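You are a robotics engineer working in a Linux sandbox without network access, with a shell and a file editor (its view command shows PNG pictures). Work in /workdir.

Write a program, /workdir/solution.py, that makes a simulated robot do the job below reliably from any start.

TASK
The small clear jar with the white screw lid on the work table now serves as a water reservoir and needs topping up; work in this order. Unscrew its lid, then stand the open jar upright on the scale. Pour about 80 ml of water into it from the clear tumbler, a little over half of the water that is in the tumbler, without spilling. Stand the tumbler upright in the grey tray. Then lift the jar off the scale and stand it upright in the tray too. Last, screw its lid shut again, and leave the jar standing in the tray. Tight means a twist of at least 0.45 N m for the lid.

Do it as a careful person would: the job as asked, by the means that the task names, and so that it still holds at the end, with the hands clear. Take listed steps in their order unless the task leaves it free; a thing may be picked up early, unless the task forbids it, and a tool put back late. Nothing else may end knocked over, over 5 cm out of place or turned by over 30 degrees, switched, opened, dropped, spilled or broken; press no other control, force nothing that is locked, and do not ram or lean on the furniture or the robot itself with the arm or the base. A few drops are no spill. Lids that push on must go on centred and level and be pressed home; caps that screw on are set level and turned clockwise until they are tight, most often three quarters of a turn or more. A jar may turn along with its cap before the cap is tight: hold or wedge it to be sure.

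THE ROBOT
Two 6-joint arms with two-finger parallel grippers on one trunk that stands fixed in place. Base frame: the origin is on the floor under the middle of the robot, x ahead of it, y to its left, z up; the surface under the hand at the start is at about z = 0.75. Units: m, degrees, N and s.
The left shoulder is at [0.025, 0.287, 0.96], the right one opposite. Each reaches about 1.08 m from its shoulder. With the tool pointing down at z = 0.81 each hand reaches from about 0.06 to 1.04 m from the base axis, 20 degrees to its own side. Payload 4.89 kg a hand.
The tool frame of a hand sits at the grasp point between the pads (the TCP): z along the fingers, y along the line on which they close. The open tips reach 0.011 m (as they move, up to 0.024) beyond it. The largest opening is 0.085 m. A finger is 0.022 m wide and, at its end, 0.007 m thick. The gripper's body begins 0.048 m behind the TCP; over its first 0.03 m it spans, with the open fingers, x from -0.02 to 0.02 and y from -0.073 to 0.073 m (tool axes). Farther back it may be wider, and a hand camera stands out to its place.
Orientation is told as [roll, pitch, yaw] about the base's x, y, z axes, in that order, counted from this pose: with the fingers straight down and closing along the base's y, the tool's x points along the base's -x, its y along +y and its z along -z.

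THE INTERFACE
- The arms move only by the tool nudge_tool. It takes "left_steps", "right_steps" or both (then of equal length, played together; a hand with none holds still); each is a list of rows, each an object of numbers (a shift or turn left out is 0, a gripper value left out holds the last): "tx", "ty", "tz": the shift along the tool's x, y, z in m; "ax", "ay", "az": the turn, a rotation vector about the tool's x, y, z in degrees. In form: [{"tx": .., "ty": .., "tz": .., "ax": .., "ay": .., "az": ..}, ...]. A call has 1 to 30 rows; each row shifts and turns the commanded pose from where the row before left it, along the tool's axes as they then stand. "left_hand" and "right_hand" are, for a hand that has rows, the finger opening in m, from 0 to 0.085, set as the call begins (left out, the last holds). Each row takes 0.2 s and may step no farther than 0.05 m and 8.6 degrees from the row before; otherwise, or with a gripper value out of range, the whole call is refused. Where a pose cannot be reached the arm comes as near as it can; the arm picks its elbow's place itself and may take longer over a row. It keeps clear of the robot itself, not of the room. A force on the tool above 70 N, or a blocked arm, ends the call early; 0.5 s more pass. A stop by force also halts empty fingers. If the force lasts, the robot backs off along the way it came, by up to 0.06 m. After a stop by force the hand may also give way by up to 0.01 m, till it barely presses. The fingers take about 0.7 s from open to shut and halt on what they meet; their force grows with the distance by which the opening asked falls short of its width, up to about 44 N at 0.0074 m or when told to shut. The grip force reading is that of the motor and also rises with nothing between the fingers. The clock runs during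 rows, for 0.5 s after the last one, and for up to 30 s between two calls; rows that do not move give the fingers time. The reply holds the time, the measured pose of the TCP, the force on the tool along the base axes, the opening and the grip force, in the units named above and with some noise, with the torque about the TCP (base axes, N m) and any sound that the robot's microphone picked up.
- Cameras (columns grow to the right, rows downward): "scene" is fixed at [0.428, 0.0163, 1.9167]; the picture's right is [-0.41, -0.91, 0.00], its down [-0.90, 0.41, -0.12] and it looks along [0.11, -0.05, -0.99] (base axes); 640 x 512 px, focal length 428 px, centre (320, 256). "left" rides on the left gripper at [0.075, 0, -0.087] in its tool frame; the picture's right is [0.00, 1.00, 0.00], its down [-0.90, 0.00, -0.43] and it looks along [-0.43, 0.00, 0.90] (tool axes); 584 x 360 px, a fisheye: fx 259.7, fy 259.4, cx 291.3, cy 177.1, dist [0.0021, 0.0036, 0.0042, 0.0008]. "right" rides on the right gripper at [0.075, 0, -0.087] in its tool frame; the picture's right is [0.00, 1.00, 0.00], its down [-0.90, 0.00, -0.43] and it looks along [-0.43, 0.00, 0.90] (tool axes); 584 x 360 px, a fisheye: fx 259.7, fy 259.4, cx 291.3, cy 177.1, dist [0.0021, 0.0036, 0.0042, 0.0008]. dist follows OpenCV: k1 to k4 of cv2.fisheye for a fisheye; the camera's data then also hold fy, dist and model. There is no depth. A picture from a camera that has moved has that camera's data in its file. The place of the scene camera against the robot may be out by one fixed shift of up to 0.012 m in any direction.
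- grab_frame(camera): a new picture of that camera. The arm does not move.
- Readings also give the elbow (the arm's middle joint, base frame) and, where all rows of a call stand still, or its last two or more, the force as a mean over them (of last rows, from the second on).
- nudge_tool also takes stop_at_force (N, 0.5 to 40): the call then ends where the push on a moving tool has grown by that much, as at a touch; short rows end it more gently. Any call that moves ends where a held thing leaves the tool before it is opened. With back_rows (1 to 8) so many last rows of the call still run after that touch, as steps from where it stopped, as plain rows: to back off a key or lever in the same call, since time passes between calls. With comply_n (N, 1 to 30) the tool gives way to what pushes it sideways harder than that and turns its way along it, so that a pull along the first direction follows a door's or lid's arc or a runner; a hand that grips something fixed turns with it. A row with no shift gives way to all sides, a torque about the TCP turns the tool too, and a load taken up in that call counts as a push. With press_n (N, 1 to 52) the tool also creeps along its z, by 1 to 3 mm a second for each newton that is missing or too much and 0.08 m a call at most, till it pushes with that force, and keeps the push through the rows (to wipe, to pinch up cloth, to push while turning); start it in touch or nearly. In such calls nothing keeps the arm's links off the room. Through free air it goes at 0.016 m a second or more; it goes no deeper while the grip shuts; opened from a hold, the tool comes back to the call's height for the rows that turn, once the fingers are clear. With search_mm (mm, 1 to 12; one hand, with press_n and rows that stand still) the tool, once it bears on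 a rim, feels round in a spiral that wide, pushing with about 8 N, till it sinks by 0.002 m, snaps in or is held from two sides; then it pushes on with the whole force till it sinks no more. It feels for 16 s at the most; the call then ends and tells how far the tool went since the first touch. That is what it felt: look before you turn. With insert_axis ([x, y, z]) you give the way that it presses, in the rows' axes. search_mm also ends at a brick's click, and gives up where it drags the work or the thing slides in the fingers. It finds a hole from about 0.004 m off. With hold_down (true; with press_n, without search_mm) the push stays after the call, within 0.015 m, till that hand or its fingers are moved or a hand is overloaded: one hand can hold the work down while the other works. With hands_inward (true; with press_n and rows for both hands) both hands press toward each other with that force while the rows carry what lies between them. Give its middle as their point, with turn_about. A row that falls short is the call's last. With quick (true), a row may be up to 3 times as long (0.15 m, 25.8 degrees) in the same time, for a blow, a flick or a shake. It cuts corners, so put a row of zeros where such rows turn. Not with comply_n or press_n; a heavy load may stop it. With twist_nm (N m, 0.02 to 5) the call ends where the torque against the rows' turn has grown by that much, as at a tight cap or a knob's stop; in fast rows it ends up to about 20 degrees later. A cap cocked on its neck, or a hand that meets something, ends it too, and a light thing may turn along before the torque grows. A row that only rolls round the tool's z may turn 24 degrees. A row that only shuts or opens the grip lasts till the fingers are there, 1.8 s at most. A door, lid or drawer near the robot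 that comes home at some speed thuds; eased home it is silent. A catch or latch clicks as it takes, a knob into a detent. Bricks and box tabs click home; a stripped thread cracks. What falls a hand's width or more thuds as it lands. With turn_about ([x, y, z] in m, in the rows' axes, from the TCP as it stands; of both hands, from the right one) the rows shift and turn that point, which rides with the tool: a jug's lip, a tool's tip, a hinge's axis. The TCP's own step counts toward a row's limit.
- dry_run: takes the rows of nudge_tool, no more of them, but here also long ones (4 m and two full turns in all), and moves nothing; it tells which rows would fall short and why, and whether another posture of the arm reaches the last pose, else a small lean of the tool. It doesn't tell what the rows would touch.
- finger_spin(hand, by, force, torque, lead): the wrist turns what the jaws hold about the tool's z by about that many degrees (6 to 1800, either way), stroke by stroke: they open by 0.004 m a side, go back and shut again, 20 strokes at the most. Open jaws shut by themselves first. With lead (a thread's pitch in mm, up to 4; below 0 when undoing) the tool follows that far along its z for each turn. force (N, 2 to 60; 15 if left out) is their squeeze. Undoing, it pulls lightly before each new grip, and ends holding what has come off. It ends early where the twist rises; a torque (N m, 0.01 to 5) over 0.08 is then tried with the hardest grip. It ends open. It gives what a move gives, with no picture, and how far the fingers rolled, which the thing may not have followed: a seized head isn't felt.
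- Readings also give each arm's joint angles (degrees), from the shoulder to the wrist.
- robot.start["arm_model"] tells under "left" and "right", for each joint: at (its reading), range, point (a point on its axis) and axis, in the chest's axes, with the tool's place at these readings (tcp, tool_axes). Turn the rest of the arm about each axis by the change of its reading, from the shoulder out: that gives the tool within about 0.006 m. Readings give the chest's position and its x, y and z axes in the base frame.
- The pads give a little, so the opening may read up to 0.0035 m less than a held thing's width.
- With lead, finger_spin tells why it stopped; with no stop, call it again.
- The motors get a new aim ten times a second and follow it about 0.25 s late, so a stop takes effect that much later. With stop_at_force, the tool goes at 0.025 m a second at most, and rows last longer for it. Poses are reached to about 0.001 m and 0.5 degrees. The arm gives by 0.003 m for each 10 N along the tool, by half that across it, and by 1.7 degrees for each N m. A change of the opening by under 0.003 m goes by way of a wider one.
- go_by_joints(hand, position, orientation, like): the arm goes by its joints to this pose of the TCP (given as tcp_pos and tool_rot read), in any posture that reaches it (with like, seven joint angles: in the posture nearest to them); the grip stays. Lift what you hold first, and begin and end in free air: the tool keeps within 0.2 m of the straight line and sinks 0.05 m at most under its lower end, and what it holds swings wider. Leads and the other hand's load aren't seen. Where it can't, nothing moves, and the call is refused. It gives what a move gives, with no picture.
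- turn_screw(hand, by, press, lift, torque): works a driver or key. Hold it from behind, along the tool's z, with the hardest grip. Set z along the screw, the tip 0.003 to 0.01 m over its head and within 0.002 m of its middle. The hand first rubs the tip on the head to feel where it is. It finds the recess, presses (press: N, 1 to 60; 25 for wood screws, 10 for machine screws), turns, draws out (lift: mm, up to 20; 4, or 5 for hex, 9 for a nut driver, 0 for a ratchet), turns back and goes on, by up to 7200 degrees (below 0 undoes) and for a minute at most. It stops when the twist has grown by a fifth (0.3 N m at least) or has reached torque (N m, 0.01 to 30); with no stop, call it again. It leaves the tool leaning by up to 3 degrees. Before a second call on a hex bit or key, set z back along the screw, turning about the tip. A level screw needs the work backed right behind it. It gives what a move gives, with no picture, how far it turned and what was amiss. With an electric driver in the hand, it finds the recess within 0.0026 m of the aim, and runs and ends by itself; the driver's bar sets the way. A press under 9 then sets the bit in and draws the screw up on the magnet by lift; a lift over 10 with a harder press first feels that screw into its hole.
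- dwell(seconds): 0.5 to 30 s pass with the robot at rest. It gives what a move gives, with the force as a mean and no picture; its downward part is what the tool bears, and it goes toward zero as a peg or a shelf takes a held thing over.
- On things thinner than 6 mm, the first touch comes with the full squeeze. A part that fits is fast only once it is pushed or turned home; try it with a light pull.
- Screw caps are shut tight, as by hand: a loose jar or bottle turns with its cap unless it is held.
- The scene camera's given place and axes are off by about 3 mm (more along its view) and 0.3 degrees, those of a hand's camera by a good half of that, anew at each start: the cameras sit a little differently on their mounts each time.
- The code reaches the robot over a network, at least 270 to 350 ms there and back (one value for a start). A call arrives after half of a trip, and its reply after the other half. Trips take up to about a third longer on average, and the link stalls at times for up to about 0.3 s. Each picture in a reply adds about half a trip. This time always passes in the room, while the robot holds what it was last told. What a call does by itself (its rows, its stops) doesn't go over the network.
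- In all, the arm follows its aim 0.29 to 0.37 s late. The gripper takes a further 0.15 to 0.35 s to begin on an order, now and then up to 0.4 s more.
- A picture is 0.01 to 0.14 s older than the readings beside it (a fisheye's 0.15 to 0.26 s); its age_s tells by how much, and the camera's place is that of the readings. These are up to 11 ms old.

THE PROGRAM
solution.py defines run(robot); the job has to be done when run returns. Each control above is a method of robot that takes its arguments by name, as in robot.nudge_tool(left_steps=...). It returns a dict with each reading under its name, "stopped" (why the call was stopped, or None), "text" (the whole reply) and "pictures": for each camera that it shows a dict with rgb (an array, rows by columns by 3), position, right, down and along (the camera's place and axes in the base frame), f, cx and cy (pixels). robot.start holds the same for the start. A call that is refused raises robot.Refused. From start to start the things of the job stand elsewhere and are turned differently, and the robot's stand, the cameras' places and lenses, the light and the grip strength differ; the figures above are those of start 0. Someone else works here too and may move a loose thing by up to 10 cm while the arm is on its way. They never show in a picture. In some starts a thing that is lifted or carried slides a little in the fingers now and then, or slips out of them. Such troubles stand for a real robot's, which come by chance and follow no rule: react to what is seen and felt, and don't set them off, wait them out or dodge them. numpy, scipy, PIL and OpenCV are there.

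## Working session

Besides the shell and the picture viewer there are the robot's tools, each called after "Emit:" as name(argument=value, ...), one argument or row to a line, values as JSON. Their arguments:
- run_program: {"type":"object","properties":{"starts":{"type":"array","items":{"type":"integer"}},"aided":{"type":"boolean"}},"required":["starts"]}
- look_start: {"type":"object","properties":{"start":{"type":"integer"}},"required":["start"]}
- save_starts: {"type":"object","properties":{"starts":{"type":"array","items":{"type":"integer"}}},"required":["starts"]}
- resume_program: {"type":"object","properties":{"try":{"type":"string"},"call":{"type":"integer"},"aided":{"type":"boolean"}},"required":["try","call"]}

Start 0 reads:
time: 0.0
left_tcp_pos: [0.5387, 0.1546, 1.1132]
left_tool_rot: [0.0, 0.0, 0.0]
left_contact_force: [0.0, 0.0, 0.1]
left_ft_torque: [0.0, -0.03, 0.03]
left_width: 0.0852
left_grip_force: 0.0
left_joint angles: [14.8, 5.4, 0.0, 88.7, 94.1, 90.0, 14.8]
left_elbow: [0.0947, 0.4038, 1.381]
right_tcp_pos: [0.555, -0.356, 1.1493]
right_tool_rot: [0.0, 0.0, 0.0]
right_contact_force: [-0.4, 0.4, -0.7]
right_ft_torque: [0.01, 0.02, 0.01]
right_width: 0.0849
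right_grip_force: 0.0
right_joint angles: [-8.2, -1.5, 0.0, 90.6, 89.1, 90.0, -8.2]
right_elbow: [0.0492, -0.4085, 1.3822]
chest position: [0.0002, -0.0, 0.96]
chest axes: [[1.0, 0.0, 0.0], [0.0, 1.0, 0.0], [0.0, 0.0, 1.0]]
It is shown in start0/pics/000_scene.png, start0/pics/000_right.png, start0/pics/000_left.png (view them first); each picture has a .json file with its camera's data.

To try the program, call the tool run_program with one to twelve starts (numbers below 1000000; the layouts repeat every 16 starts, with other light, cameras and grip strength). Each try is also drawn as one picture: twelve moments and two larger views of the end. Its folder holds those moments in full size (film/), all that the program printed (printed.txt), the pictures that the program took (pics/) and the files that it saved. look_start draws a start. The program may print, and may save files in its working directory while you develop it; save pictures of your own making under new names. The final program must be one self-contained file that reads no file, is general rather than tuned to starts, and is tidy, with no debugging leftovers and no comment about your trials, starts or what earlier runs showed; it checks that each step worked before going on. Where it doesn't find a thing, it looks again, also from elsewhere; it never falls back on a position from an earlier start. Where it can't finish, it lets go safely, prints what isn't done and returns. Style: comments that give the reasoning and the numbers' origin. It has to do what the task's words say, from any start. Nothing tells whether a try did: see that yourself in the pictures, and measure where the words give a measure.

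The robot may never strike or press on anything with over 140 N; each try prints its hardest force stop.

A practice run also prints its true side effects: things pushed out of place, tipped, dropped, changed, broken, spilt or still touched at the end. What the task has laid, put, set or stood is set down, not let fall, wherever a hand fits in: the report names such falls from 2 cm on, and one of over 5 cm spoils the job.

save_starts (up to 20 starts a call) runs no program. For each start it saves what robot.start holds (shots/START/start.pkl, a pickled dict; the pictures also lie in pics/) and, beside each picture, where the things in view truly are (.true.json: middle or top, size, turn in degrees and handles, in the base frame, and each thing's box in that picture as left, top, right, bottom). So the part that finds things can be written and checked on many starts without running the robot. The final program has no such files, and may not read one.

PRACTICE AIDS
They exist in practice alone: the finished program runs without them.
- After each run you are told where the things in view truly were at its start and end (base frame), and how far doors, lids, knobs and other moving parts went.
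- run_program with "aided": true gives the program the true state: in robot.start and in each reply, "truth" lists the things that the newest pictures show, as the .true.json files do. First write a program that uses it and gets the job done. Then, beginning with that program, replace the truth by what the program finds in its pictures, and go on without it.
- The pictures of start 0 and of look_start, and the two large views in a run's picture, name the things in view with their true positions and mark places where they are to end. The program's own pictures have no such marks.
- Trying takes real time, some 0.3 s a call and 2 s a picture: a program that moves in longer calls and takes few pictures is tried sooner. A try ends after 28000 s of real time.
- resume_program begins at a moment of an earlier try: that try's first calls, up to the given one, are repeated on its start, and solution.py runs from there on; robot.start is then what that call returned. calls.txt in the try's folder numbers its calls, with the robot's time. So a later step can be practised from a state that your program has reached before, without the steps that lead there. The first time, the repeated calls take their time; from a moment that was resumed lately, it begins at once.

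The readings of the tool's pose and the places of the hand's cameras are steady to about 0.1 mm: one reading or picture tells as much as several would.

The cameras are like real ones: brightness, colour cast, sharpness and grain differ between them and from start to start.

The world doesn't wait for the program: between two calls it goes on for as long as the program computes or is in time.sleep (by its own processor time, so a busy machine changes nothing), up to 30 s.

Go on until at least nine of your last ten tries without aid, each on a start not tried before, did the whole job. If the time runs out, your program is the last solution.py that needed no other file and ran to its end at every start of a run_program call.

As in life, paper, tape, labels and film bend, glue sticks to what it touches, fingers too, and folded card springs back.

```bash
cd /workdir; ls -laR . | head -50; cat start0/pics/*.json; python3 -c "import cv2, numpy, scipy; print(cv2.__version__, numpy.__version__, scipy.__version__)"; nproc; free -g
```

```text
.:
total 16
drwxr-xr-x  4 agent agent 4096 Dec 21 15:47 .
drwxr-xr-x 22 root  root  4096 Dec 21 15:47 ..
drwxr-xr-x  2 agent agent 4096 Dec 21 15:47 pics
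drwxr-xr-x  3 agent agent 4096 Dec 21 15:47 start0

./pics:
total 8
drwxr-xr-x 2 agent agent 4096 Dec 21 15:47 .
drwxr-xr-x 4 agent agent 4096 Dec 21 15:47 ..

./start0:
total 12
drwxr-xr-x 3 agent agent 4096 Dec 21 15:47 .
drwxr-xr-x 4 agent agent 4096 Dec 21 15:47 ..
drwxr-xr-x 2 agent agent 4096 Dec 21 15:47 pics

./start0/pics:
total 988
drwxr-xr-x 2 agent agent   4096 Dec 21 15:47 .
drwxr-xr-x 3 agent agent   4096 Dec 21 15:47 ..
-rw-r--r-- 1 agent agent    269 Jan  1  1970 000_left.json
-rw-r--r-- 1 agent agent 263593 Jan  1  1970 000_left.png
-rw-r--r-- 1 agent agent    272 Jan  1  1970 000_right.json
-rw-r--r-- 1 agent agent 271870 Jan  1  1970 000_right.png
-rw-r--r-- 1 agent agent    197 Jan  1  1970 000_scene.json
-rw-r--r-- 1 agent agent 448198 Jan  1  1970 000_scene.png
{"position": [0.4638, 0.1546, 1.2003], "right": [-0.0007, 1.0, 0.0008], "down": [0.9026, 0.0002, 0.4305], "along": [0.4305, 0.001, -0.9026], "f": 259.7, "cx": 291.3, "cy": 177.1, "fy": 259.4, "dist": [0.0021, 0.0036, 0.0042, 0.0008], "model": "fisheye", "age_s": 0.234}{"position": [0.4809, -0.3562, 1.2366], "right": [-0.0002, 1.0, 0.0012], "down": [0.9025, -0.0003, 0.4306], "along": [0.4306, 0.0011, -0.9025], "f": 259.7, "cx": 291.3, "cy": 177.1, "fy": 259.4, "dist": [0.0021, 0.0036, 0.0042, 0.0008], "model": "fisheye", "age_s": 0.207}{"position": [0.428, 0.0163, 1.9167], "right": [-0.4122, -0.9111, 0.0], "down": [-0.9043, 0.4091, -0.1218], "along": [0.111, -0.0502, -0.9925], "f": 428.2, "cx": 320.0, "cy": 256.0, "age_s": 0.023}4.12.0 2.3.5 1.16.1
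2
               total        used        free      shared  buff/cache   available
Mem:               3           0           3           0           0           3
Swap:              0           0           0
```

View /workdir/start0/pics/000_scene.png

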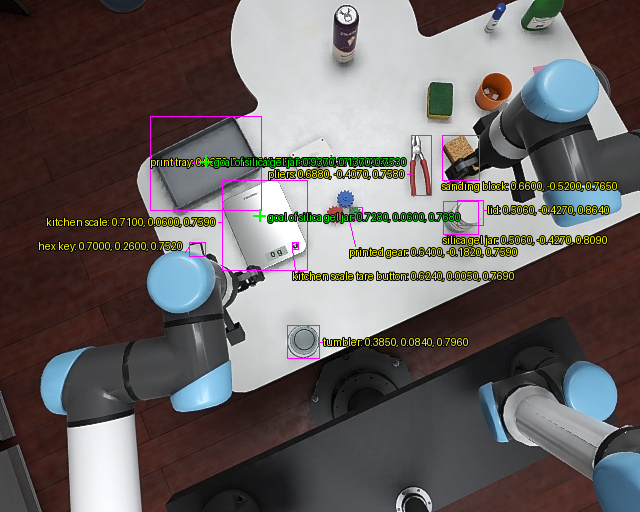

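View /workdir/start0/pics/000_right.png

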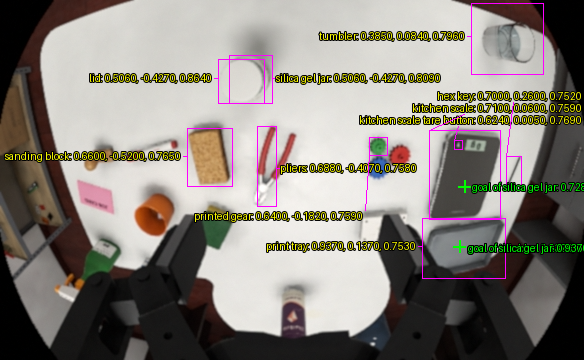

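View /workdir/start0/pics/000_left.png

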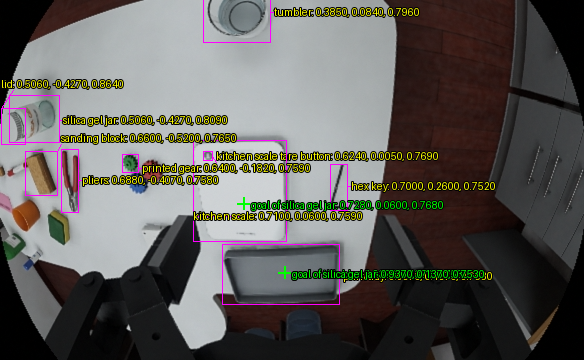

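Emit:
save_starts(
  starts=[0,1,2,3,4,5,6,7,8,9,10,11,12,13,14,15],
)

```text
shots/0: start.pkl, pics/000_scene.true.json, pics/000_right.true.json, pics/000_left.true.json
shots/1: start.pkl, pics/000_scene.true.json, pics/000_right.true.json, pics/000_left.true.json
shots/2: start.pkl, pics/000_scene.true.json, pics/000_right.true.json, pics/000_left.true.json
shots/3: start.pkl, pics/000_scene.true.json, pics/000_right.true.json, pics/000_left.true.json
shots/4: start.pkl, pics/000_scene.true.json, pics/000_right.true.json, pics/000_left.true.json
shots/5: start.pkl, pics/000_scene.true.json, pics/000_right.true.json, pics/000_left.true.json
shots/6: start.pkl, pics/000_scene.true.json, pics/000_right.true.json, pics/000_left.true.json
shots/7: start.pkl, pics/000_scene.true.json, pics/000_right.true.json, pics/000_left.true.json
shots/8: start.pkl, pics/000_scene.true.json, pics/000_right.true.json, pics/000_left.true.json
shots/9: start.pkl, pics/000_scene.true.json, pics/000_right.true.json, pics/000_left.true.json
shots/10: start.pkl, pics/000_scene.true.json, pics/000_right.true.json, pics/000_left.true.json
shots/11: start.pkl, pics/000_scene.true.json, pics/000_right.true.json, pics/000_left.true.json
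shots/12: start.pkl, pics/000_scene.true.json, pics/000_right.true.json, pics/000_left.true.json
shots/13: start.pkl, pics/000_scene.true.json, pics/000_right.true.json, pics/000_left.true.json
shots/14: start.pkl, pics/000_scene.true.json, pics/000_right.true.json, pics/000_left.true.json
shots/15: start.pkl, pics/000_scene.true.json, pics/000_right.true.json, pics/000_left.true.json
```

```bash
cd /workdir; ls -la shots/0 shots/0/pics; cat shots/0/pics/000_scene.true.json; python3 -c "
import pickle
s=pickle.load(open('shots/0/start.pkl','rb'))
for k,v in s.items():
    if k=='pictures':
        for c,p in v.items(): print(c,{a:(b if a!='rgb' else b.shape) for a,b in p.items()})
    else: print(k,':',v)
"
```

```text
shots/0:
total 2212
drwxr-xr-x  3 agent agent    4096 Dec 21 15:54 .
drwxr-xr-x 18 agent agent    4096 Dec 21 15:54 ..
drwxr-xr-x  2 agent agent    4096 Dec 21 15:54 pics
-rw-r--r--  1 agent agent 2249301 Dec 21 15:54 start.pkl

shots/0/pics:
total 968
drwxr-xr-x 2 agent agent   4096 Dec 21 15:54 .
drwxr-xr-x 3 agent agent   4096 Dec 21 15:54 ..
-rw-r--r-- 1 agent agent    269 Jan  1  1970 000_left.json
-rw-r--r-- 1 agent agent 250568 Jan  1  1970 000_left.png
-rw-r--r-- 1 agent agent   1880 Jan  1  1970 000_left.true.json
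-rw-r--r-- 1 agent agent    272 Jan  1  1970 000_right.json
-rw-r--r-- 1 agent agent 256463 Jan  1  1970 000_right.png
-rw-r--r-- 1 agent agent   1887 Jan  1  1970 000_right.true.json
-rw-r--r-- 1 agent agent    197 Jan  1  1970 000_scene.json
-rw-r--r-- 1 agent agent 443263 Jan  1  1970 000_scene.png
-rw-r--r-- 1 agent agent   1892 Jan  1  1970 000_scene.true.json
{"time_s": 0.0, "things": [{"name": "silica gel jar", "centre": [0.506, -0.427, 0.809], "size": [0.072, 0.072, 0.118], "yaw": 172.0, "tilt": 0, "foot_top_z": [0.75, 0.868], "box": [443, 201, 478, 234]}, {"name": "kitchen scale pan", "top": [0.728, 0.06, 0.768], "size": [0.146, 0.14], "yaw": -90.0}, {"name": "tumbler", "centre": [0.385, 0.084, 0.796], "size": [0.08, 0.078, 0.092], "yaw": 74.0, "tilt": 0, "foot_top_z": [0.75, 0.842], "box": [287, 325, 319, 358]}, {"name": "print tray", "top": [0.937, 0.137, 0.753], "size": [0.244, 0.154], "yaw": -86.0, "box": [150, 116, 261, 210]}, {"name": "lid", "centre": [0.506, -0.427, 0.864], "size": [0.061, 0.061, 0.015], "yaw": 172.0, "tilt": 0, "foot_top_z": [0.856, 0.871], "box": [457, 200, 483, 225]}, {"name": "kitchen scale tare button", "centre": [0.624, 0.005, 0.769], "handles": [[0.624, 0.005, 0.771]], "moves": "slides", "axis": [0.0, 0.0, -1.0], "now": -0.0, "shut_open": [0.0, 0.002], "box": [292, 242, 298, 249]}, {"name": "kitchen scale", "centre": [0.71, 0.06, 0.759], "size": [0.17, 0.22, 0.018], "yaw": -90.0, "tilt": 0, "foot_top_z": [0.75, 0.768], "box": [222, 180, 307, 270]}, {"name": "hex key", "centre": [0.7, 0.26, 0.752], "size": [0.095, 0.036, 0.005], "yaw": -10.0, "tilt": 0, "foot_top_z": [0.75, 0.755], "handles": [[0.688, 0.247, 0.752]], "box": [189, 242, 205, 256]}, {"name": "pliers", "centre": [0.688, -0.407, 0.758], "size": [0.173, 0.04, 0.016], "yaw":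 -20.0, "tilt": 1, "foot_top_z": [0.748, 0.767], "handles": [[0.653, -0.386, 0.757]], "box": [411, 135, 431, 195]}, {"name": "sanding block", "centre": [0.66, -0.52, 0.765], "size": [0.11, 0.062, 0.03], "yaw": 5.0, "tilt": 0, "foot_top_z": [0.75, 0.78], "box": [442, 135, 479, 180]}, {"name": "printed gear", "centre": [0.64, -0.182, 0.759], "size": [0.036, 0.035, 0.018], "yaw": -56.0, "tilt": 0, "foot_top_z": [0.75, 0.768], "box": [349, 207, 362, 220]}]}stopped : None
text : time: 0.0
left_tcp_pos: [0.5387, 0.1546, 1.1132]
left_tool_rot: [0.0, 0.0, 0.0]
left_contact_force: [0.0, 0.0, 0.1]
left_ft_torque: [0.0, -0.03, 0.03]
left_width: 0.0852
left_grip_force: 0.0
left_joint angles: [14.8, 5.4, 0.0, 88.7, 94.1, 90.0, 14.8]
left_elbow: [0.0947, 0.4038, 1.381]
right_tcp_pos: [0.555, -0.356, 1.1493]
right_tool_rot: [0.0, 0.0, 0.0]
right_contact_force: [-0.4, 0.4, -0.7]
right_ft_torque: [0.01, 0.02, 0.01]
right_width: 0.0849
right_grip_force: 0.0
right_joint angles: [-8.2, -1.5, 0.0, 90.6, 89.1, 90.0, -8.2]
right_elbow: [0.0492, -0.4085, 1.3822]
chest position: [0.0002, -0.0, 0.96]
chest axes: [[1.0, 0.0, 0.0], [0.0, 1.0, 0.0], [0.0, 0.0, 1.0]]
time : 0.0
left_tcp_pos : [0.5387, 0.1546, 1.1132]
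left_tool_rot : [0.0, 0.0, 0.0]
left_contact_force : [0.0, 0.0, 0.1]
left_ft_torque : [0.0, -0.03, 0.03]
left_width : 0.0852
left_grip_force : 0.0
left_joint angles : [14.8, 5.4, 0.0, 88.7, 94.1, 90.0, 14.8]
left_elbow : [0.0947, 0.4038, 1.381]
right_tcp_pos : [0.555, -0.356, 1.1493]
right_tool_rot : [0.0, 0.0, 0.0]
right_contact_force : [-0.4, 0.4, -0.7]
right_ft_torque : [0.01, 0.02, 0.01]
right_width : 0.0849
right_grip_force : 0.0
right_joint angles : [-8.2, -1.5, 0.0, 90.6, 89.1, 90.0, -8.2]
right_elbow : [0.0492, -0.4085, 1.3822]
chest position : [0.0002, -0.0, 0.96]
chest axes : [[1.0, 0.0, 0.0], [0.0, 1.0, 0.0], [0.0, 0.0, 1.0]]
scene {'position': array([0.428 , 0.0163, 1.9167]), 'right': array([-0.4122, -0.9111,  0.    ]), 'down': array([-0.9043,  0.4091, -0.1218]), 'along': array([ 0.111 , -0.0502, -0.9925]), 'f': 428.2, 'cx': 320.0, 'cy': 256.0, 'age_s': 0.023, 'rgb': (512, 640, 3)}
right {'position': array([ 0.4809, -0.3562,  1.2366]), 'right': array([-2.0e-04,  1.0e+00,  1.2e-03]), 'down': array([ 9.025e-01, -3.000e-04,  4.306e-01]), 'along': array([ 0.4306,  0.0011, -0.9025]), 'f': 259.7, 'cx': 291.3, 'cy': 177.1, 'fy': 259.4, 'dist': array([0.0021, 0.0036, 0.0042, 0.0008]), 'model': 'fisheye', 'age_s': 0.207, 'rgb': (360, 584, 3)}
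left {'position': array([0.4638, 0.1546, 1.2003]), 'right': array([-7.e-04,  1.e+00,  8.e-04]), 'down': array([9.026e-01, 2.000e-04, 4.305e-01]), 'along': array([ 0.4305,  0.001 , -0.9026]), 'f': 259.7, 'cx': 291.3, 'cy': 177.1, 'fy': 259.4, 'dist': array([0.0021, 0.0036, 0.0042, 0.0008]), 'model': 'fisheye', 'age_s': 0.234, 'rgb': (360, 584, 3)}
arm_model : {'left': {'at': [14.83, 5.36, 0.0, 88.71, 94.09, 89.99, 14.84], 'range': [[-170.0, 170.0], [-95.0, 112.0], [0.0, 0.0], [2.0, 164.0], [-66.0, 273.0], [-170.0, 170.0], [-175.0, 175.0]], 'point': [[0.06, 0.42, 0.0], [0.0247, 0.2866, 0.0], [0.0247, 0.2866, 0.0], [0.0966, 0.4031, 0.4231], [0.4746, 0.303, 0.3953], [0.4421, 0.1802, 0.3953], [0.5388, 0.1546, 0.2954]], 'axis': [[0.0, 0.0, -1.0], [0.2559, 0.9667, 0.0], [0.0, 0.0, 0.0], [0.2559, 0.9667, 0.0], [-0.2559, -0.9667, 0.0], [0.9667, -0.2559, 0.0003], [-0.0003, 0.0003, 1.0]], 'slides': [False, False, False, False, False, False, False], 'tcp': [0.5388, 0.1546, 0.1533], 'tool_axes': [[-1.0, -0.0002, -0.0003], [-0.0002, 1.0, -0.0003], [0.0003, -0.0003, -1.0]]}, 'right': {'at': [-8.2, -1.51, 0.0, 90.58, 89.07, 90.0, -8.2], 'range': [[-170.0, 170.0], [-95.0, 112.0], [0.0, 0.0], [2.0, 164.0], [-66.0, 273.0], [-170.0, 170.0], [-175.0, 175.0]], 'point': [[0.06, -0.42, 0.0], [0.0797, -0.2834, 0.0], [0.0797, -0.2834, 0.0], [0.0499, -0.4115, 0.4249], [0.4378, -0.4674, 0.4312], [0.4559, -0.3417, 0.4312], [0.5549, -0.3559, 0.3313]], 'axis': [[0.0, 0.0, 1.0], [0.1426, 0.9898, 0.0], [0.0, 0.0, 0.0], [0.1426, 0.9898, 0.0], [-0.1426, -0.9898, 0.0], [-0.9898, 0.1426, -0.0001], [0.0001, 0.0, -1.0]], 'slides': [False, False, False, False, False, False, False], 'tcp': [0.5549, -0.3559, 0.1892], 'tool_axes': [[-1.0, 0.0, -0.0001], [0.0, 1.0, 0.0], [0.0001, 0.0, -1.0]]}}
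```

```bash
cd /workdir; mkdir -p dev; cat > dev/summ.py <<'E'
import pickle, json, sys, glob
import numpy as np
for i in map(int,sys.argv[1:]):
    s=pickle.load(open(f'shots/{i}/start.pkl','rb'))
    T={}
    for c in ['scene','left','right']:
        for t in json.load(open(f'shots/{i}/pics/000_{c}.true.json'))['things']:
            T.setdefault(t['name'],t).setdefault('cams',[]).append(c[0])
    print('==',i,'L',s['left_tcp_pos'],'R',s['right_tcp_pos'],'chest',s['chest position'],np.round(s['chest axes'][0],3),'cam',s['pictures']['scene']['position'],s['pictures']['scene']['f'])
    for n,t in T.items():
        print('    ',n,t.get('centre',t.get('top')),t.get('size'),t.get('yaw'),t.get('foot_top_z'),''.join(t['cams']))
E
python3 dev/summ.py $(seq 0 15)
python3 -c "
from PIL import Image
for k in range(4):
    im=Image.new('RGB',(1280,1024))
    for j in range(4):
        im.paste(Image.open(f'shots/{4*k+j}/pics/000_scene.png'),((j%2)*640,(j//2)*512))
    im.save(f'dev/m{k}.png')
"
```

```text
== 0 L [0.5387, 0.1546, 1.1132] R [0.555, -0.356, 1.1493] chest [0.0002, -0.0, 0.96] [1. 0. 0.] cam [0.428  0.0163 1.9167] 428.2
     silica gel jar [0.506, -0.427, 0.809] [0.072, 0.072, 0.118] 172.0 [0.75, 0.868] slr
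     kitchen scale pan [0.728, 0.06, 0.768] [0.146, 0.14] -90.0 None slr
     tumbler [0.385, 0.084, 0.796] [0.08, 0.078, 0.092] 74.0 [0.75, 0.842] slr
     print tray [0.937, 0.137, 0.753] [0.244, 0.154] -86.0 None slr
     lid [0.506, -0.427, 0.864] [0.061, 0.061, 0.015] 172.0 [0.856, 0.871] slr
     kitchen scale tare button [0.624, 0.005, 0.769] None None None slr
     kitchen scale [0.71, 0.06, 0.759] [0.17, 0.22, 0.018] -90.0 [0.75, 0.768] slr
     hex key [0.7, 0.26, 0.752] [0.095, 0.036, 0.005] -10.0 [0.75, 0.755] slr
     pliers [0.688, -0.407, 0.758] [0.173, 0.04, 0.016] -20.0 [0.748, 0.767] slr
     sanding block [0.66, -0.52, 0.765] [0.11, 0.062, 0.03] 5.0 [0.75, 0.78] slr
     printed gear [0.64, -0.182, 0.759] [0.036, 0.035, 0.018] -56.0 [0.75, 0.768] slr
== 1 L [0.622, 0.3642, 1.1377] R [0.5279, -0.1884, 1.138] chest [-0.0001, -0.0001, 0.9597] [1. 0. 0.] cam [0.6683 0.0426 1.9577] 418.8
     silica gel jar [0.401, -0.178, 0.809] [0.072, 0.072, 0.118] -79.0 [0.75, 0.868] slr
     kitchen scale pan [0.728, 0.11, 0.768] [0.146, 0.14] -90.0 None slr
     tumbler [0.458, 0.12, 0.796] [0.08, 0.078, 0.092] -22.0 [0.75, 0.842] slr
     print tray [0.935, 0.23, 0.753] [0.244, 0.154] -90.0 None slr
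     lid [0.401, -0.178, 0.864] [0.061, 0.061, 0.015] -79.0 [0.856, 0.871] slr
     hex key [0.7, 0.31, 0.752] [0.095, 0.036, 0.005] -10.0 [0.75, 0.755] slr
     printed gear [0.64, -0.132, 0.759] [0.036, 0.035, 0.018] -56.0 [0.75, 0.768] ssslllrrr
     pliers [0.688, -0.357, 0.758] [0.173, 0.04, 0.016] -20.0 [0.748, 0.767] slr
== 2 L [0.5264, 0.1926, 1.1434] R [0.5301, -0.3434, 1.1902] chest [-0.0, -0.0, 0.9602] [ 1. -0.  0.] cam [0.1984 0.0092 1.8791] 577.6
     silica gel jar [0.366, -0.283, 0.809] [0.072, 0.072, 0.118] -3.0 [0.75, 0.868] slr
     kitchen scale pan [0.728, 0.01, 0.768] [0.146, 0.14] -90.0 None slr
     tumbler [0.468, 0.052, 0.796] [0.08, 0.078, 0.092] 129.0 [0.75, 0.842] slr
     print tray [0.935, 0.13, 0.753] [0.244, 0.154] -90.0 None slr
     lid [0.366, -0.283, 0.864] [0.061, 0.061, 0.015] -3.0 [0.856, 0.871] slr
     hex key [0.7, 0.21, 0.752] [0.095, 0.036, 0.005] -10.0 [0.75, 0.755] slr
== 3 L [0.5082, 0.2366, 1.1486] R [0.506, -0.2414, 1.1378] chest [-0.0, -0.0001, 0.96] [ 1. -0.  0.] cam [ 0.2503 -0.02    1.9044] 552.4
     silica gel jar [0.434, -0.3, 0.809] [0.072, 0.072, 0.118] -170.0 [0.75, 0.868] slr
     kitchen scale pan [0.728, 0.06, 0.768] [0.146, 0.14] -90.0 None slr
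     tumbler [0.48, 0.128, 0.796] [0.08, 0.078, 0.092] -138.0 [0.75, 0.842] slr
     print tray [0.933, 0.224, 0.753] [0.244, 0.154] -95.0 None slr
     lid [0.434, -0.3, 0.864] [0.061, 0.061, 0.015] -170.0 [0.856, 0.871] slr
     printed gear [0.64, -0.182, 0.759] [0.036, 0.035, 0.018] -56.0 [0.75, 0.768] ssslllrrr
     hex key [0.7, 0.26, 0.752] [0.095, 0.036, 0.005] -10.0 [0.75, 0.755] slr
     pliers [0.688, -0.408, 0.758] [0.173, 0.04, 0.016] -20.0 [0.748, 0.767] slr
== 4 L [0.5274, 0.1897, 1.1707] R [0.5257, -0.2911, 1.1965] chest [-0.0001, -0.0001, 0.96] [ 1. -0.  0.] cam [ 0.9622 -0.076   1.8408] 448.4
     silica gel jar [0.54, -0.245, 0.809] [0.072, 0.072, 0.118] -50.0 [0.75, 0.868] slr
     kitchen scale pan [0.728, 0.01, 0.768] [0.146, 0.14] -90.0 None slr
     tumbler [0.453, -0.025, 0.796] [0.08, 0.078, 0.092] 68.0 [0.75, 0.842] slr
     print tray [0.957, 0.087, 0.753] [0.244, 0.154] -84.0 None slr
     lid [0.54, -0.245, 0.864] [0.061, 0.061, 0.015] -50.0 [0.856, 0.871] slr
== 5 L [0.5873, 0.2531, 1.1295] R [0.5206, -0.2077, 1.1349] chest [0.0, -0.0001, 0.96] [ 1. -0.  0.] cam [0.6633 0.1842 1.9009] 487.2
     silica gel jar [0.397, -0.016, 0.809] [0.072, 0.072, 0.118] 168.0 [0.75, 0.868] slr
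     kitchen scale pan [0.728, 0.06, 0.768] [0.146, 0.14] -90.0 None slr
     tumbler [0.533, 0.029, 0.796] [0.08, 0.078, 0.092] 180.0 [0.75, 0.842] slr
     print tray [0.935, 0.18, 0.753] [0.244, 0.154] -90.0 None slr
     lid [0.397, -0.016, 0.864] [0.061, 0.061, 0.015] 168.0 [0.856, 0.871] slr
     hex key [0.7, 0.26, 0.752] [0.095, 0.036, 0.005] -10.0 [0.75, 0.755] slr
     printed gear [0.64, -0.182, 0.759] [0.036, 0.035, 0.018] -56.0 [0.75, 0.768] ssslllrrr
     kitchen scale [0.71, 0.06, 0.759] [0.17, 0.22, 0.018] -90.0 [0.75, 0.768] slr
     kitchen scale tare button [0.624, 0.005, 0.769] None None None slr
== 6 L [0.5257, 0.1946, 1.1955] R [0.4881, -0.2754, 1.1724] chest [-0.0002, 0.0001, 0.96] [1. 0. 0.] cam [ 0.2732 -0.0532  1.8396] 469.1
     silica gel jar [0.644, -0.302, 0.809] [0.072, 0.072, 0.118] 169.0 [0.75, 0.868] slr
     kitchen scale pan [0.728, 0.06, 0.768] [0.146, 0.14] -90.0 None slr
     tumbler [0.443, 0.022, 0.796] [0.08, 0.078, 0.092] -69.0 [0.75, 0.842] slr
     print tray [0.935, 0.18, 0.753] [0.244, 0.154] -90.0 None slr
     lid [0.644, -0.302, 0.864] [0.061, 0.061, 0.015] 169.0 [0.856, 0.871] slr
== 7 L [0.5104, 0.2319, 1.1623] R [0.551, -0.259, 1.1937] chest [0.0002, 0.0001, 0.9599] [ 1. -0.  0.] cam [0.2266 0.1189 1.8723] 468.5
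     silica gel jar [0.535, -0.259, 0.809] [0.072, 0.072, 0.118] -16.0 [0.75, 0.868] slr
     kitchen scale pan [0.728, 0.11, 0.768] [0.146, 0.14] -90.0 None slr
     tumbler [0.361, 0.129, 0.796] [0.08, 0.078, 0.092] 139.0 [0.75, 0.842] slr
     print tray [0.935, 0.23, 0.753] [0.244, 0.154] -90.0 None slr
     lid [0.535, -0.259, 0.864] [0.061, 0.061, 0.015] -16.0 [0.856, 0.871] slr
     kitchen scale tare button [0.624, 0.055, 0.769] None None None slr
== 8 L [0.4901, 0.272, 1.1072] R [0.5338, -0.1706, 1.1691] chest [-0.0001, 0.0002, 0.9599] [1. 0. 0.] cam [ 0.7597 -0.1195  1.8821] 555.6
     silica gel jar [0.488, -0.085, 0.809] [0.072, 0.072, 0.118] 107.0 [0.75, 0.868] slr
     kitchen scale pan [0.728, 0.11, 0.768] [0.146, 0.14] -90.0 None slr
     tumbler [0.522, 0.282, 0.796] [0.08, 0.078, 0.092] -100.0 [0.75, 0.842] slr
     print tray [0.953, 0.183, 0.753] [0.244, 0.154] 79.0 None slr
     lid [0.488, -0.085, 0.864] [0.061, 0.061, 0.015] 107.0 [0.856, 0.871] slr
     hex key [0.7, 0.31, 0.752] [0.095, 0.036, 0.005] -10.0 [0.75, 0.755] slr
     kitchen scale tare button [0.624, 0.055, 0.769] None None None slr
     printed gear [0.64, -0.132, 0.759] [0.036, 0.035, 0.018] -56.0 [0.75, 0.768] ssslllrrr
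     kitchen scale [0.71, 0.11, 0.759] [0.17, 0.22, 0.018] -90.0 [0.75, 0.768] slr
== 9 L [0.4948, 0.2637, 1.2001] R [0.461, -0.1112, 1.2039] chest [0.0, 0.0001, 0.9599] [ 1. -0.  0.] cam [ 0.3832 -0.0118  1.9061] 596.4
     silica gel jar [0.462, 0.042, 0.809] [0.072, 0.072, 0.118] -120.0 [0.75, 0.868] slr
     kitchen scale pan [0.678, 0.06, 0.768] [0.146, 0.14] -90.0 None slr
     tumbler [0.357, 0.163, 0.796] [0.08, 0.078, 0.092] 156.0 [0.75, 0.842] slr
     print tray [0.904, 0.127, 0.753] [0.244, 0.154] -89.0 None slr
     lid [0.462, 0.042, 0.864] [0.061, 0.061, 0.015] -120.0 [0.856, 0.871] slr
== 10 L [0.5203, 0.2082, 1.1213] R [0.5337, -0.1712, 1.1467] chest [-0.0, 0.0001, 0.96] [1. 0. 0.] cam [ 0.3818 -0.0964  1.8936] 550.0
     silica gel jar [0.593, -0.053, 0.809] [0.072, 0.072, 0.118] 173.0 [0.75, 0.868] slr
     kitchen scale pan [0.778, 0.01, 0.768] [0.146, 0.14] -90.0 None slr
     tumbler [0.411, 0.053, 0.796] [0.08, 0.078, 0.092] -67.0 [0.75, 0.842] slr
     print tray [0.985, 0.13, 0.753] [0.244, 0.154] -90.0 None slr
     lid [0.593, -0.053, 0.864] [0.061, 0.061, 0.015] 173.0 [0.856, 0.871] slr
     kitchen scale tare button [0.674, -0.045, 0.769] None None None slr
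     printed gear [0.69, -0.232, 0.759] [0.036, 0.035, 0.018] -56.0 [0.75, 0.768] ssslllrrr
     hex key [0.75, 0.21, 0.752] [0.095, 0.036, 0.005] -10.0 [0.75, 0.755] slr
== 11 L [0.5201, 0.209, 1.1682] R [0.519, -0.2116, 1.1135] chest [0.0001, 0.0003, 0.9602] [ 1. -0.  0.] cam [ 0.2072 -0.0109  1.8971] 586.6
     silica gel jar [0.414, -0.327, 0.809] [0.072, 0.072, 0.118] -18.0 [0.75, 0.868] slr
     kitchen scale pan [0.728, 0.06, 0.768] [0.146, 0.14] -90.0 None slr
     tumbler [0.59, 0.264, 0.796] [0.08, 0.078, 0.092] -173.0 [0.75, 0.842] slr
     print tray [0.94, 0.192, 0.753] [0.244, 0.154] -91.0 None slr
     lid [0.414, -0.327, 0.864] [0.061, 0.061, 0.015] -18.0 [0.856, 0.871] slr
     printed gear [0.64, -0.182, 0.759] [0.036, 0.035, 0.018] -56.0 [0.75, 0.768] ssslllrrr
     kitchen scale tare button [0.624, 0.005, 0.769] None None None slr
     pliers [0.688, -0.408, 0.758] [0.173, 0.04, 0.016] -20.0 [0.748, 0.767] slr
== 12 L [0.5397, 0.1517, 1.1602] R [0.6239, -0.2865, 1.1086] chest [-0.0001, 0.0, 0.9599] [ 1. -0.  0.] cam [ 0.4342 -0.0407  1.9465] 404.9
     silica gel jar [0.397, -0.326, 0.809] [0.072, 0.072, 0.118] 172.0 [0.75, 0.868] slr
     kitchen scale pan [0.728, 0.06, 0.768] [0.146, 0.14] -90.0 None slr
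     tumbler [0.368, 0.049, 0.796] [0.08, 0.078, 0.092] -131.0 [0.75, 0.842] slr
     print tray [0.935, 0.18, 0.753] [0.244, 0.154] -90.0 None slr
     lid [0.397, -0.326, 0.864] [0.061, 0.061, 0.015] 172.0 [0.856, 0.871] slr
     printed gear [0.64, -0.182, 0.759] [0.036, 0.035, 0.018] -56.0 [0.75, 0.768] ssslllrrr
     pliers [0.688, -0.408, 0.758] [0.173, 0.04, 0.016] -20.0 [0.748, 0.767] slr
     sanding block [0.66, -0.52, 0.765] [0.11, 0.062, 0.03] 5.0 [0.75, 0.78] slr
     kitchen scale tare button [0.624, 0.005, 0.769] None None None slr
     printed block [0.835, -0.14, 0.761] [0.11, 0.07, 0.022] -86.0 [0.75, 0.772] slr
     kitchen scale [0.71, 0.06, 0.759] [0.17, 0.22, 0.018] -90.0 [0.75, 0.768] slr
== 13 L [0.575, 0.1605, 1.1381] R [0.555, -0.3253, 1.1024] chest [-0.0001, 0.0001, 0.9601] [ 1. -0.  0.] cam [ 0.8476 -0.3377  1.8475] 569.7
     silica gel jar [0.501, -0.207, 0.809] [0.072, 0.072, 0.118] -143.0 [0.75, 0.868] slr
     kitchen scale pan [0.778, 0.01, 0.768] [0.146, 0.14] -90.0 None slr
     tumbler [0.557, 0.004, 0.796] [0.08, 0.078, 0.092] -173.0 [0.75, 0.842] slr
     print tray [1.002, 0.027, 0.753] [0.244, 0.154] 86.0 None slr
     lid [0.501, -0.207, 0.864] [0.061, 0.061, 0.015] -143.0 [0.856, 0.871] slr
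     printed gear [0.69, -0.232, 0.759] [0.036, 0.035, 0.018] -56.0 [0.75, 0.768] ssslllrrr
     pliers [0.738, -0.458, 0.758] [0.173, 0.04, 0.016] -20.0 [0.748, 0.767] slr
     hex key [0.75, 0.21, 0.752] [0.095, 0.036, 0.005] -10.0 [0.75, 0.755] slr
     kitchen scale tare button [0.674, -0.045, 0.769] None None None slr
     sanding block [0.71, -0.57, 0.765] [0.11, 0.062, 0.03] 5.0 [0.75, 0.78] slr
     kitchen scale [0.76, 0.01, 0.759] [0.17, 0.22, 0.018] -90.0 [0.75, 0.768] slr
== 14 L [0.5887, 0.2922, 1.1409] R [0.5313, -0.1785, 1.1124] chest [-0.0001, 0.0, 0.9598] [ 1. -0.  0.] cam [0.3624 0.0736 1.8312] 486.8
     silica gel jar [0.652, -0.212, 0.809] [0.072, 0.072, 0.118] 180.0 [0.75, 0.868] slr
     kitchen scale pan [0.728, 0.11, 0.768] [0.146, 0.14] -90.0 None slr
     tumbler [0.501, 0.276, 0.796] [0.08, 0.078, 0.092] -155.0 [0.75, 0.842] slr
     print tray [0.935, 0.23, 0.753] [0.244, 0.154] -90.0 None slr
     lid [0.652, -0.212, 0.864] [0.061, 0.061, 0.015] 180.0 [0.856, 0.871] slr
     printed gear [0.64, -0.132, 0.759] [0.036, 0.035, 0.018] -56.0 [0.75, 0.768] ssslllrrr
     hex key [0.7, 0.31, 0.752] [0.095, 0.036, 0.005] -10.0 [0.75, 0.755] slr
     pliers [0.688, -0.358, 0.758] [0.173, 0.04, 0.016] -20.0 [0.748, 0.767] slr
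     kitchen scale tare button [0.624, 0.055, 0.769] None None None slr
     kitchen scale [0.71, 0.11, 0.759] [0.17, 0.22, 0.018] -90.0 [0.75, 0.768] slr
== 15 L [0.5415, 0.1452, 1.1386] R [0.4872, -0.2772, 1.1461] chest [0.0, -0.0, 0.9602] [1. 0. 0.] cam [ 0.3702 -0.0071  1.9253] 538.9
     silica gel jar [0.439, -0.265, 0.809] [0.072, 0.072, 0.118] -139.0 [0.75, 0.868] slr
     kitchen scale pan [0.778, 0.06, 0.768] [0.146, 0.14] -90.0 None slr
     tumbler [0.488, 0.086, 0.796] [0.08, 0.078, 0.092] -111.0 [0.75, 0.842] slr
     print tray [0.985, 0.18, 0.753] [0.244, 0.154] -90.0 None slr
     lid [0.439, -0.265, 0.864] [0.061, 0.061, 0.015] -140.0 [0.856, 0.871] slr
     kitchen scale tare button [0.674, 0.005, 0.769] None None None slr
     kitchen scale [0.76, 0.06, 0.759] [0.17, 0.22, 0.018] -90.0 [0.75, 0.768] slr
     printed gear [0.69, -0.182, 0.759] [0.036, 0.035, 0.018] -56.0 [0.75, 0.768] slr
```

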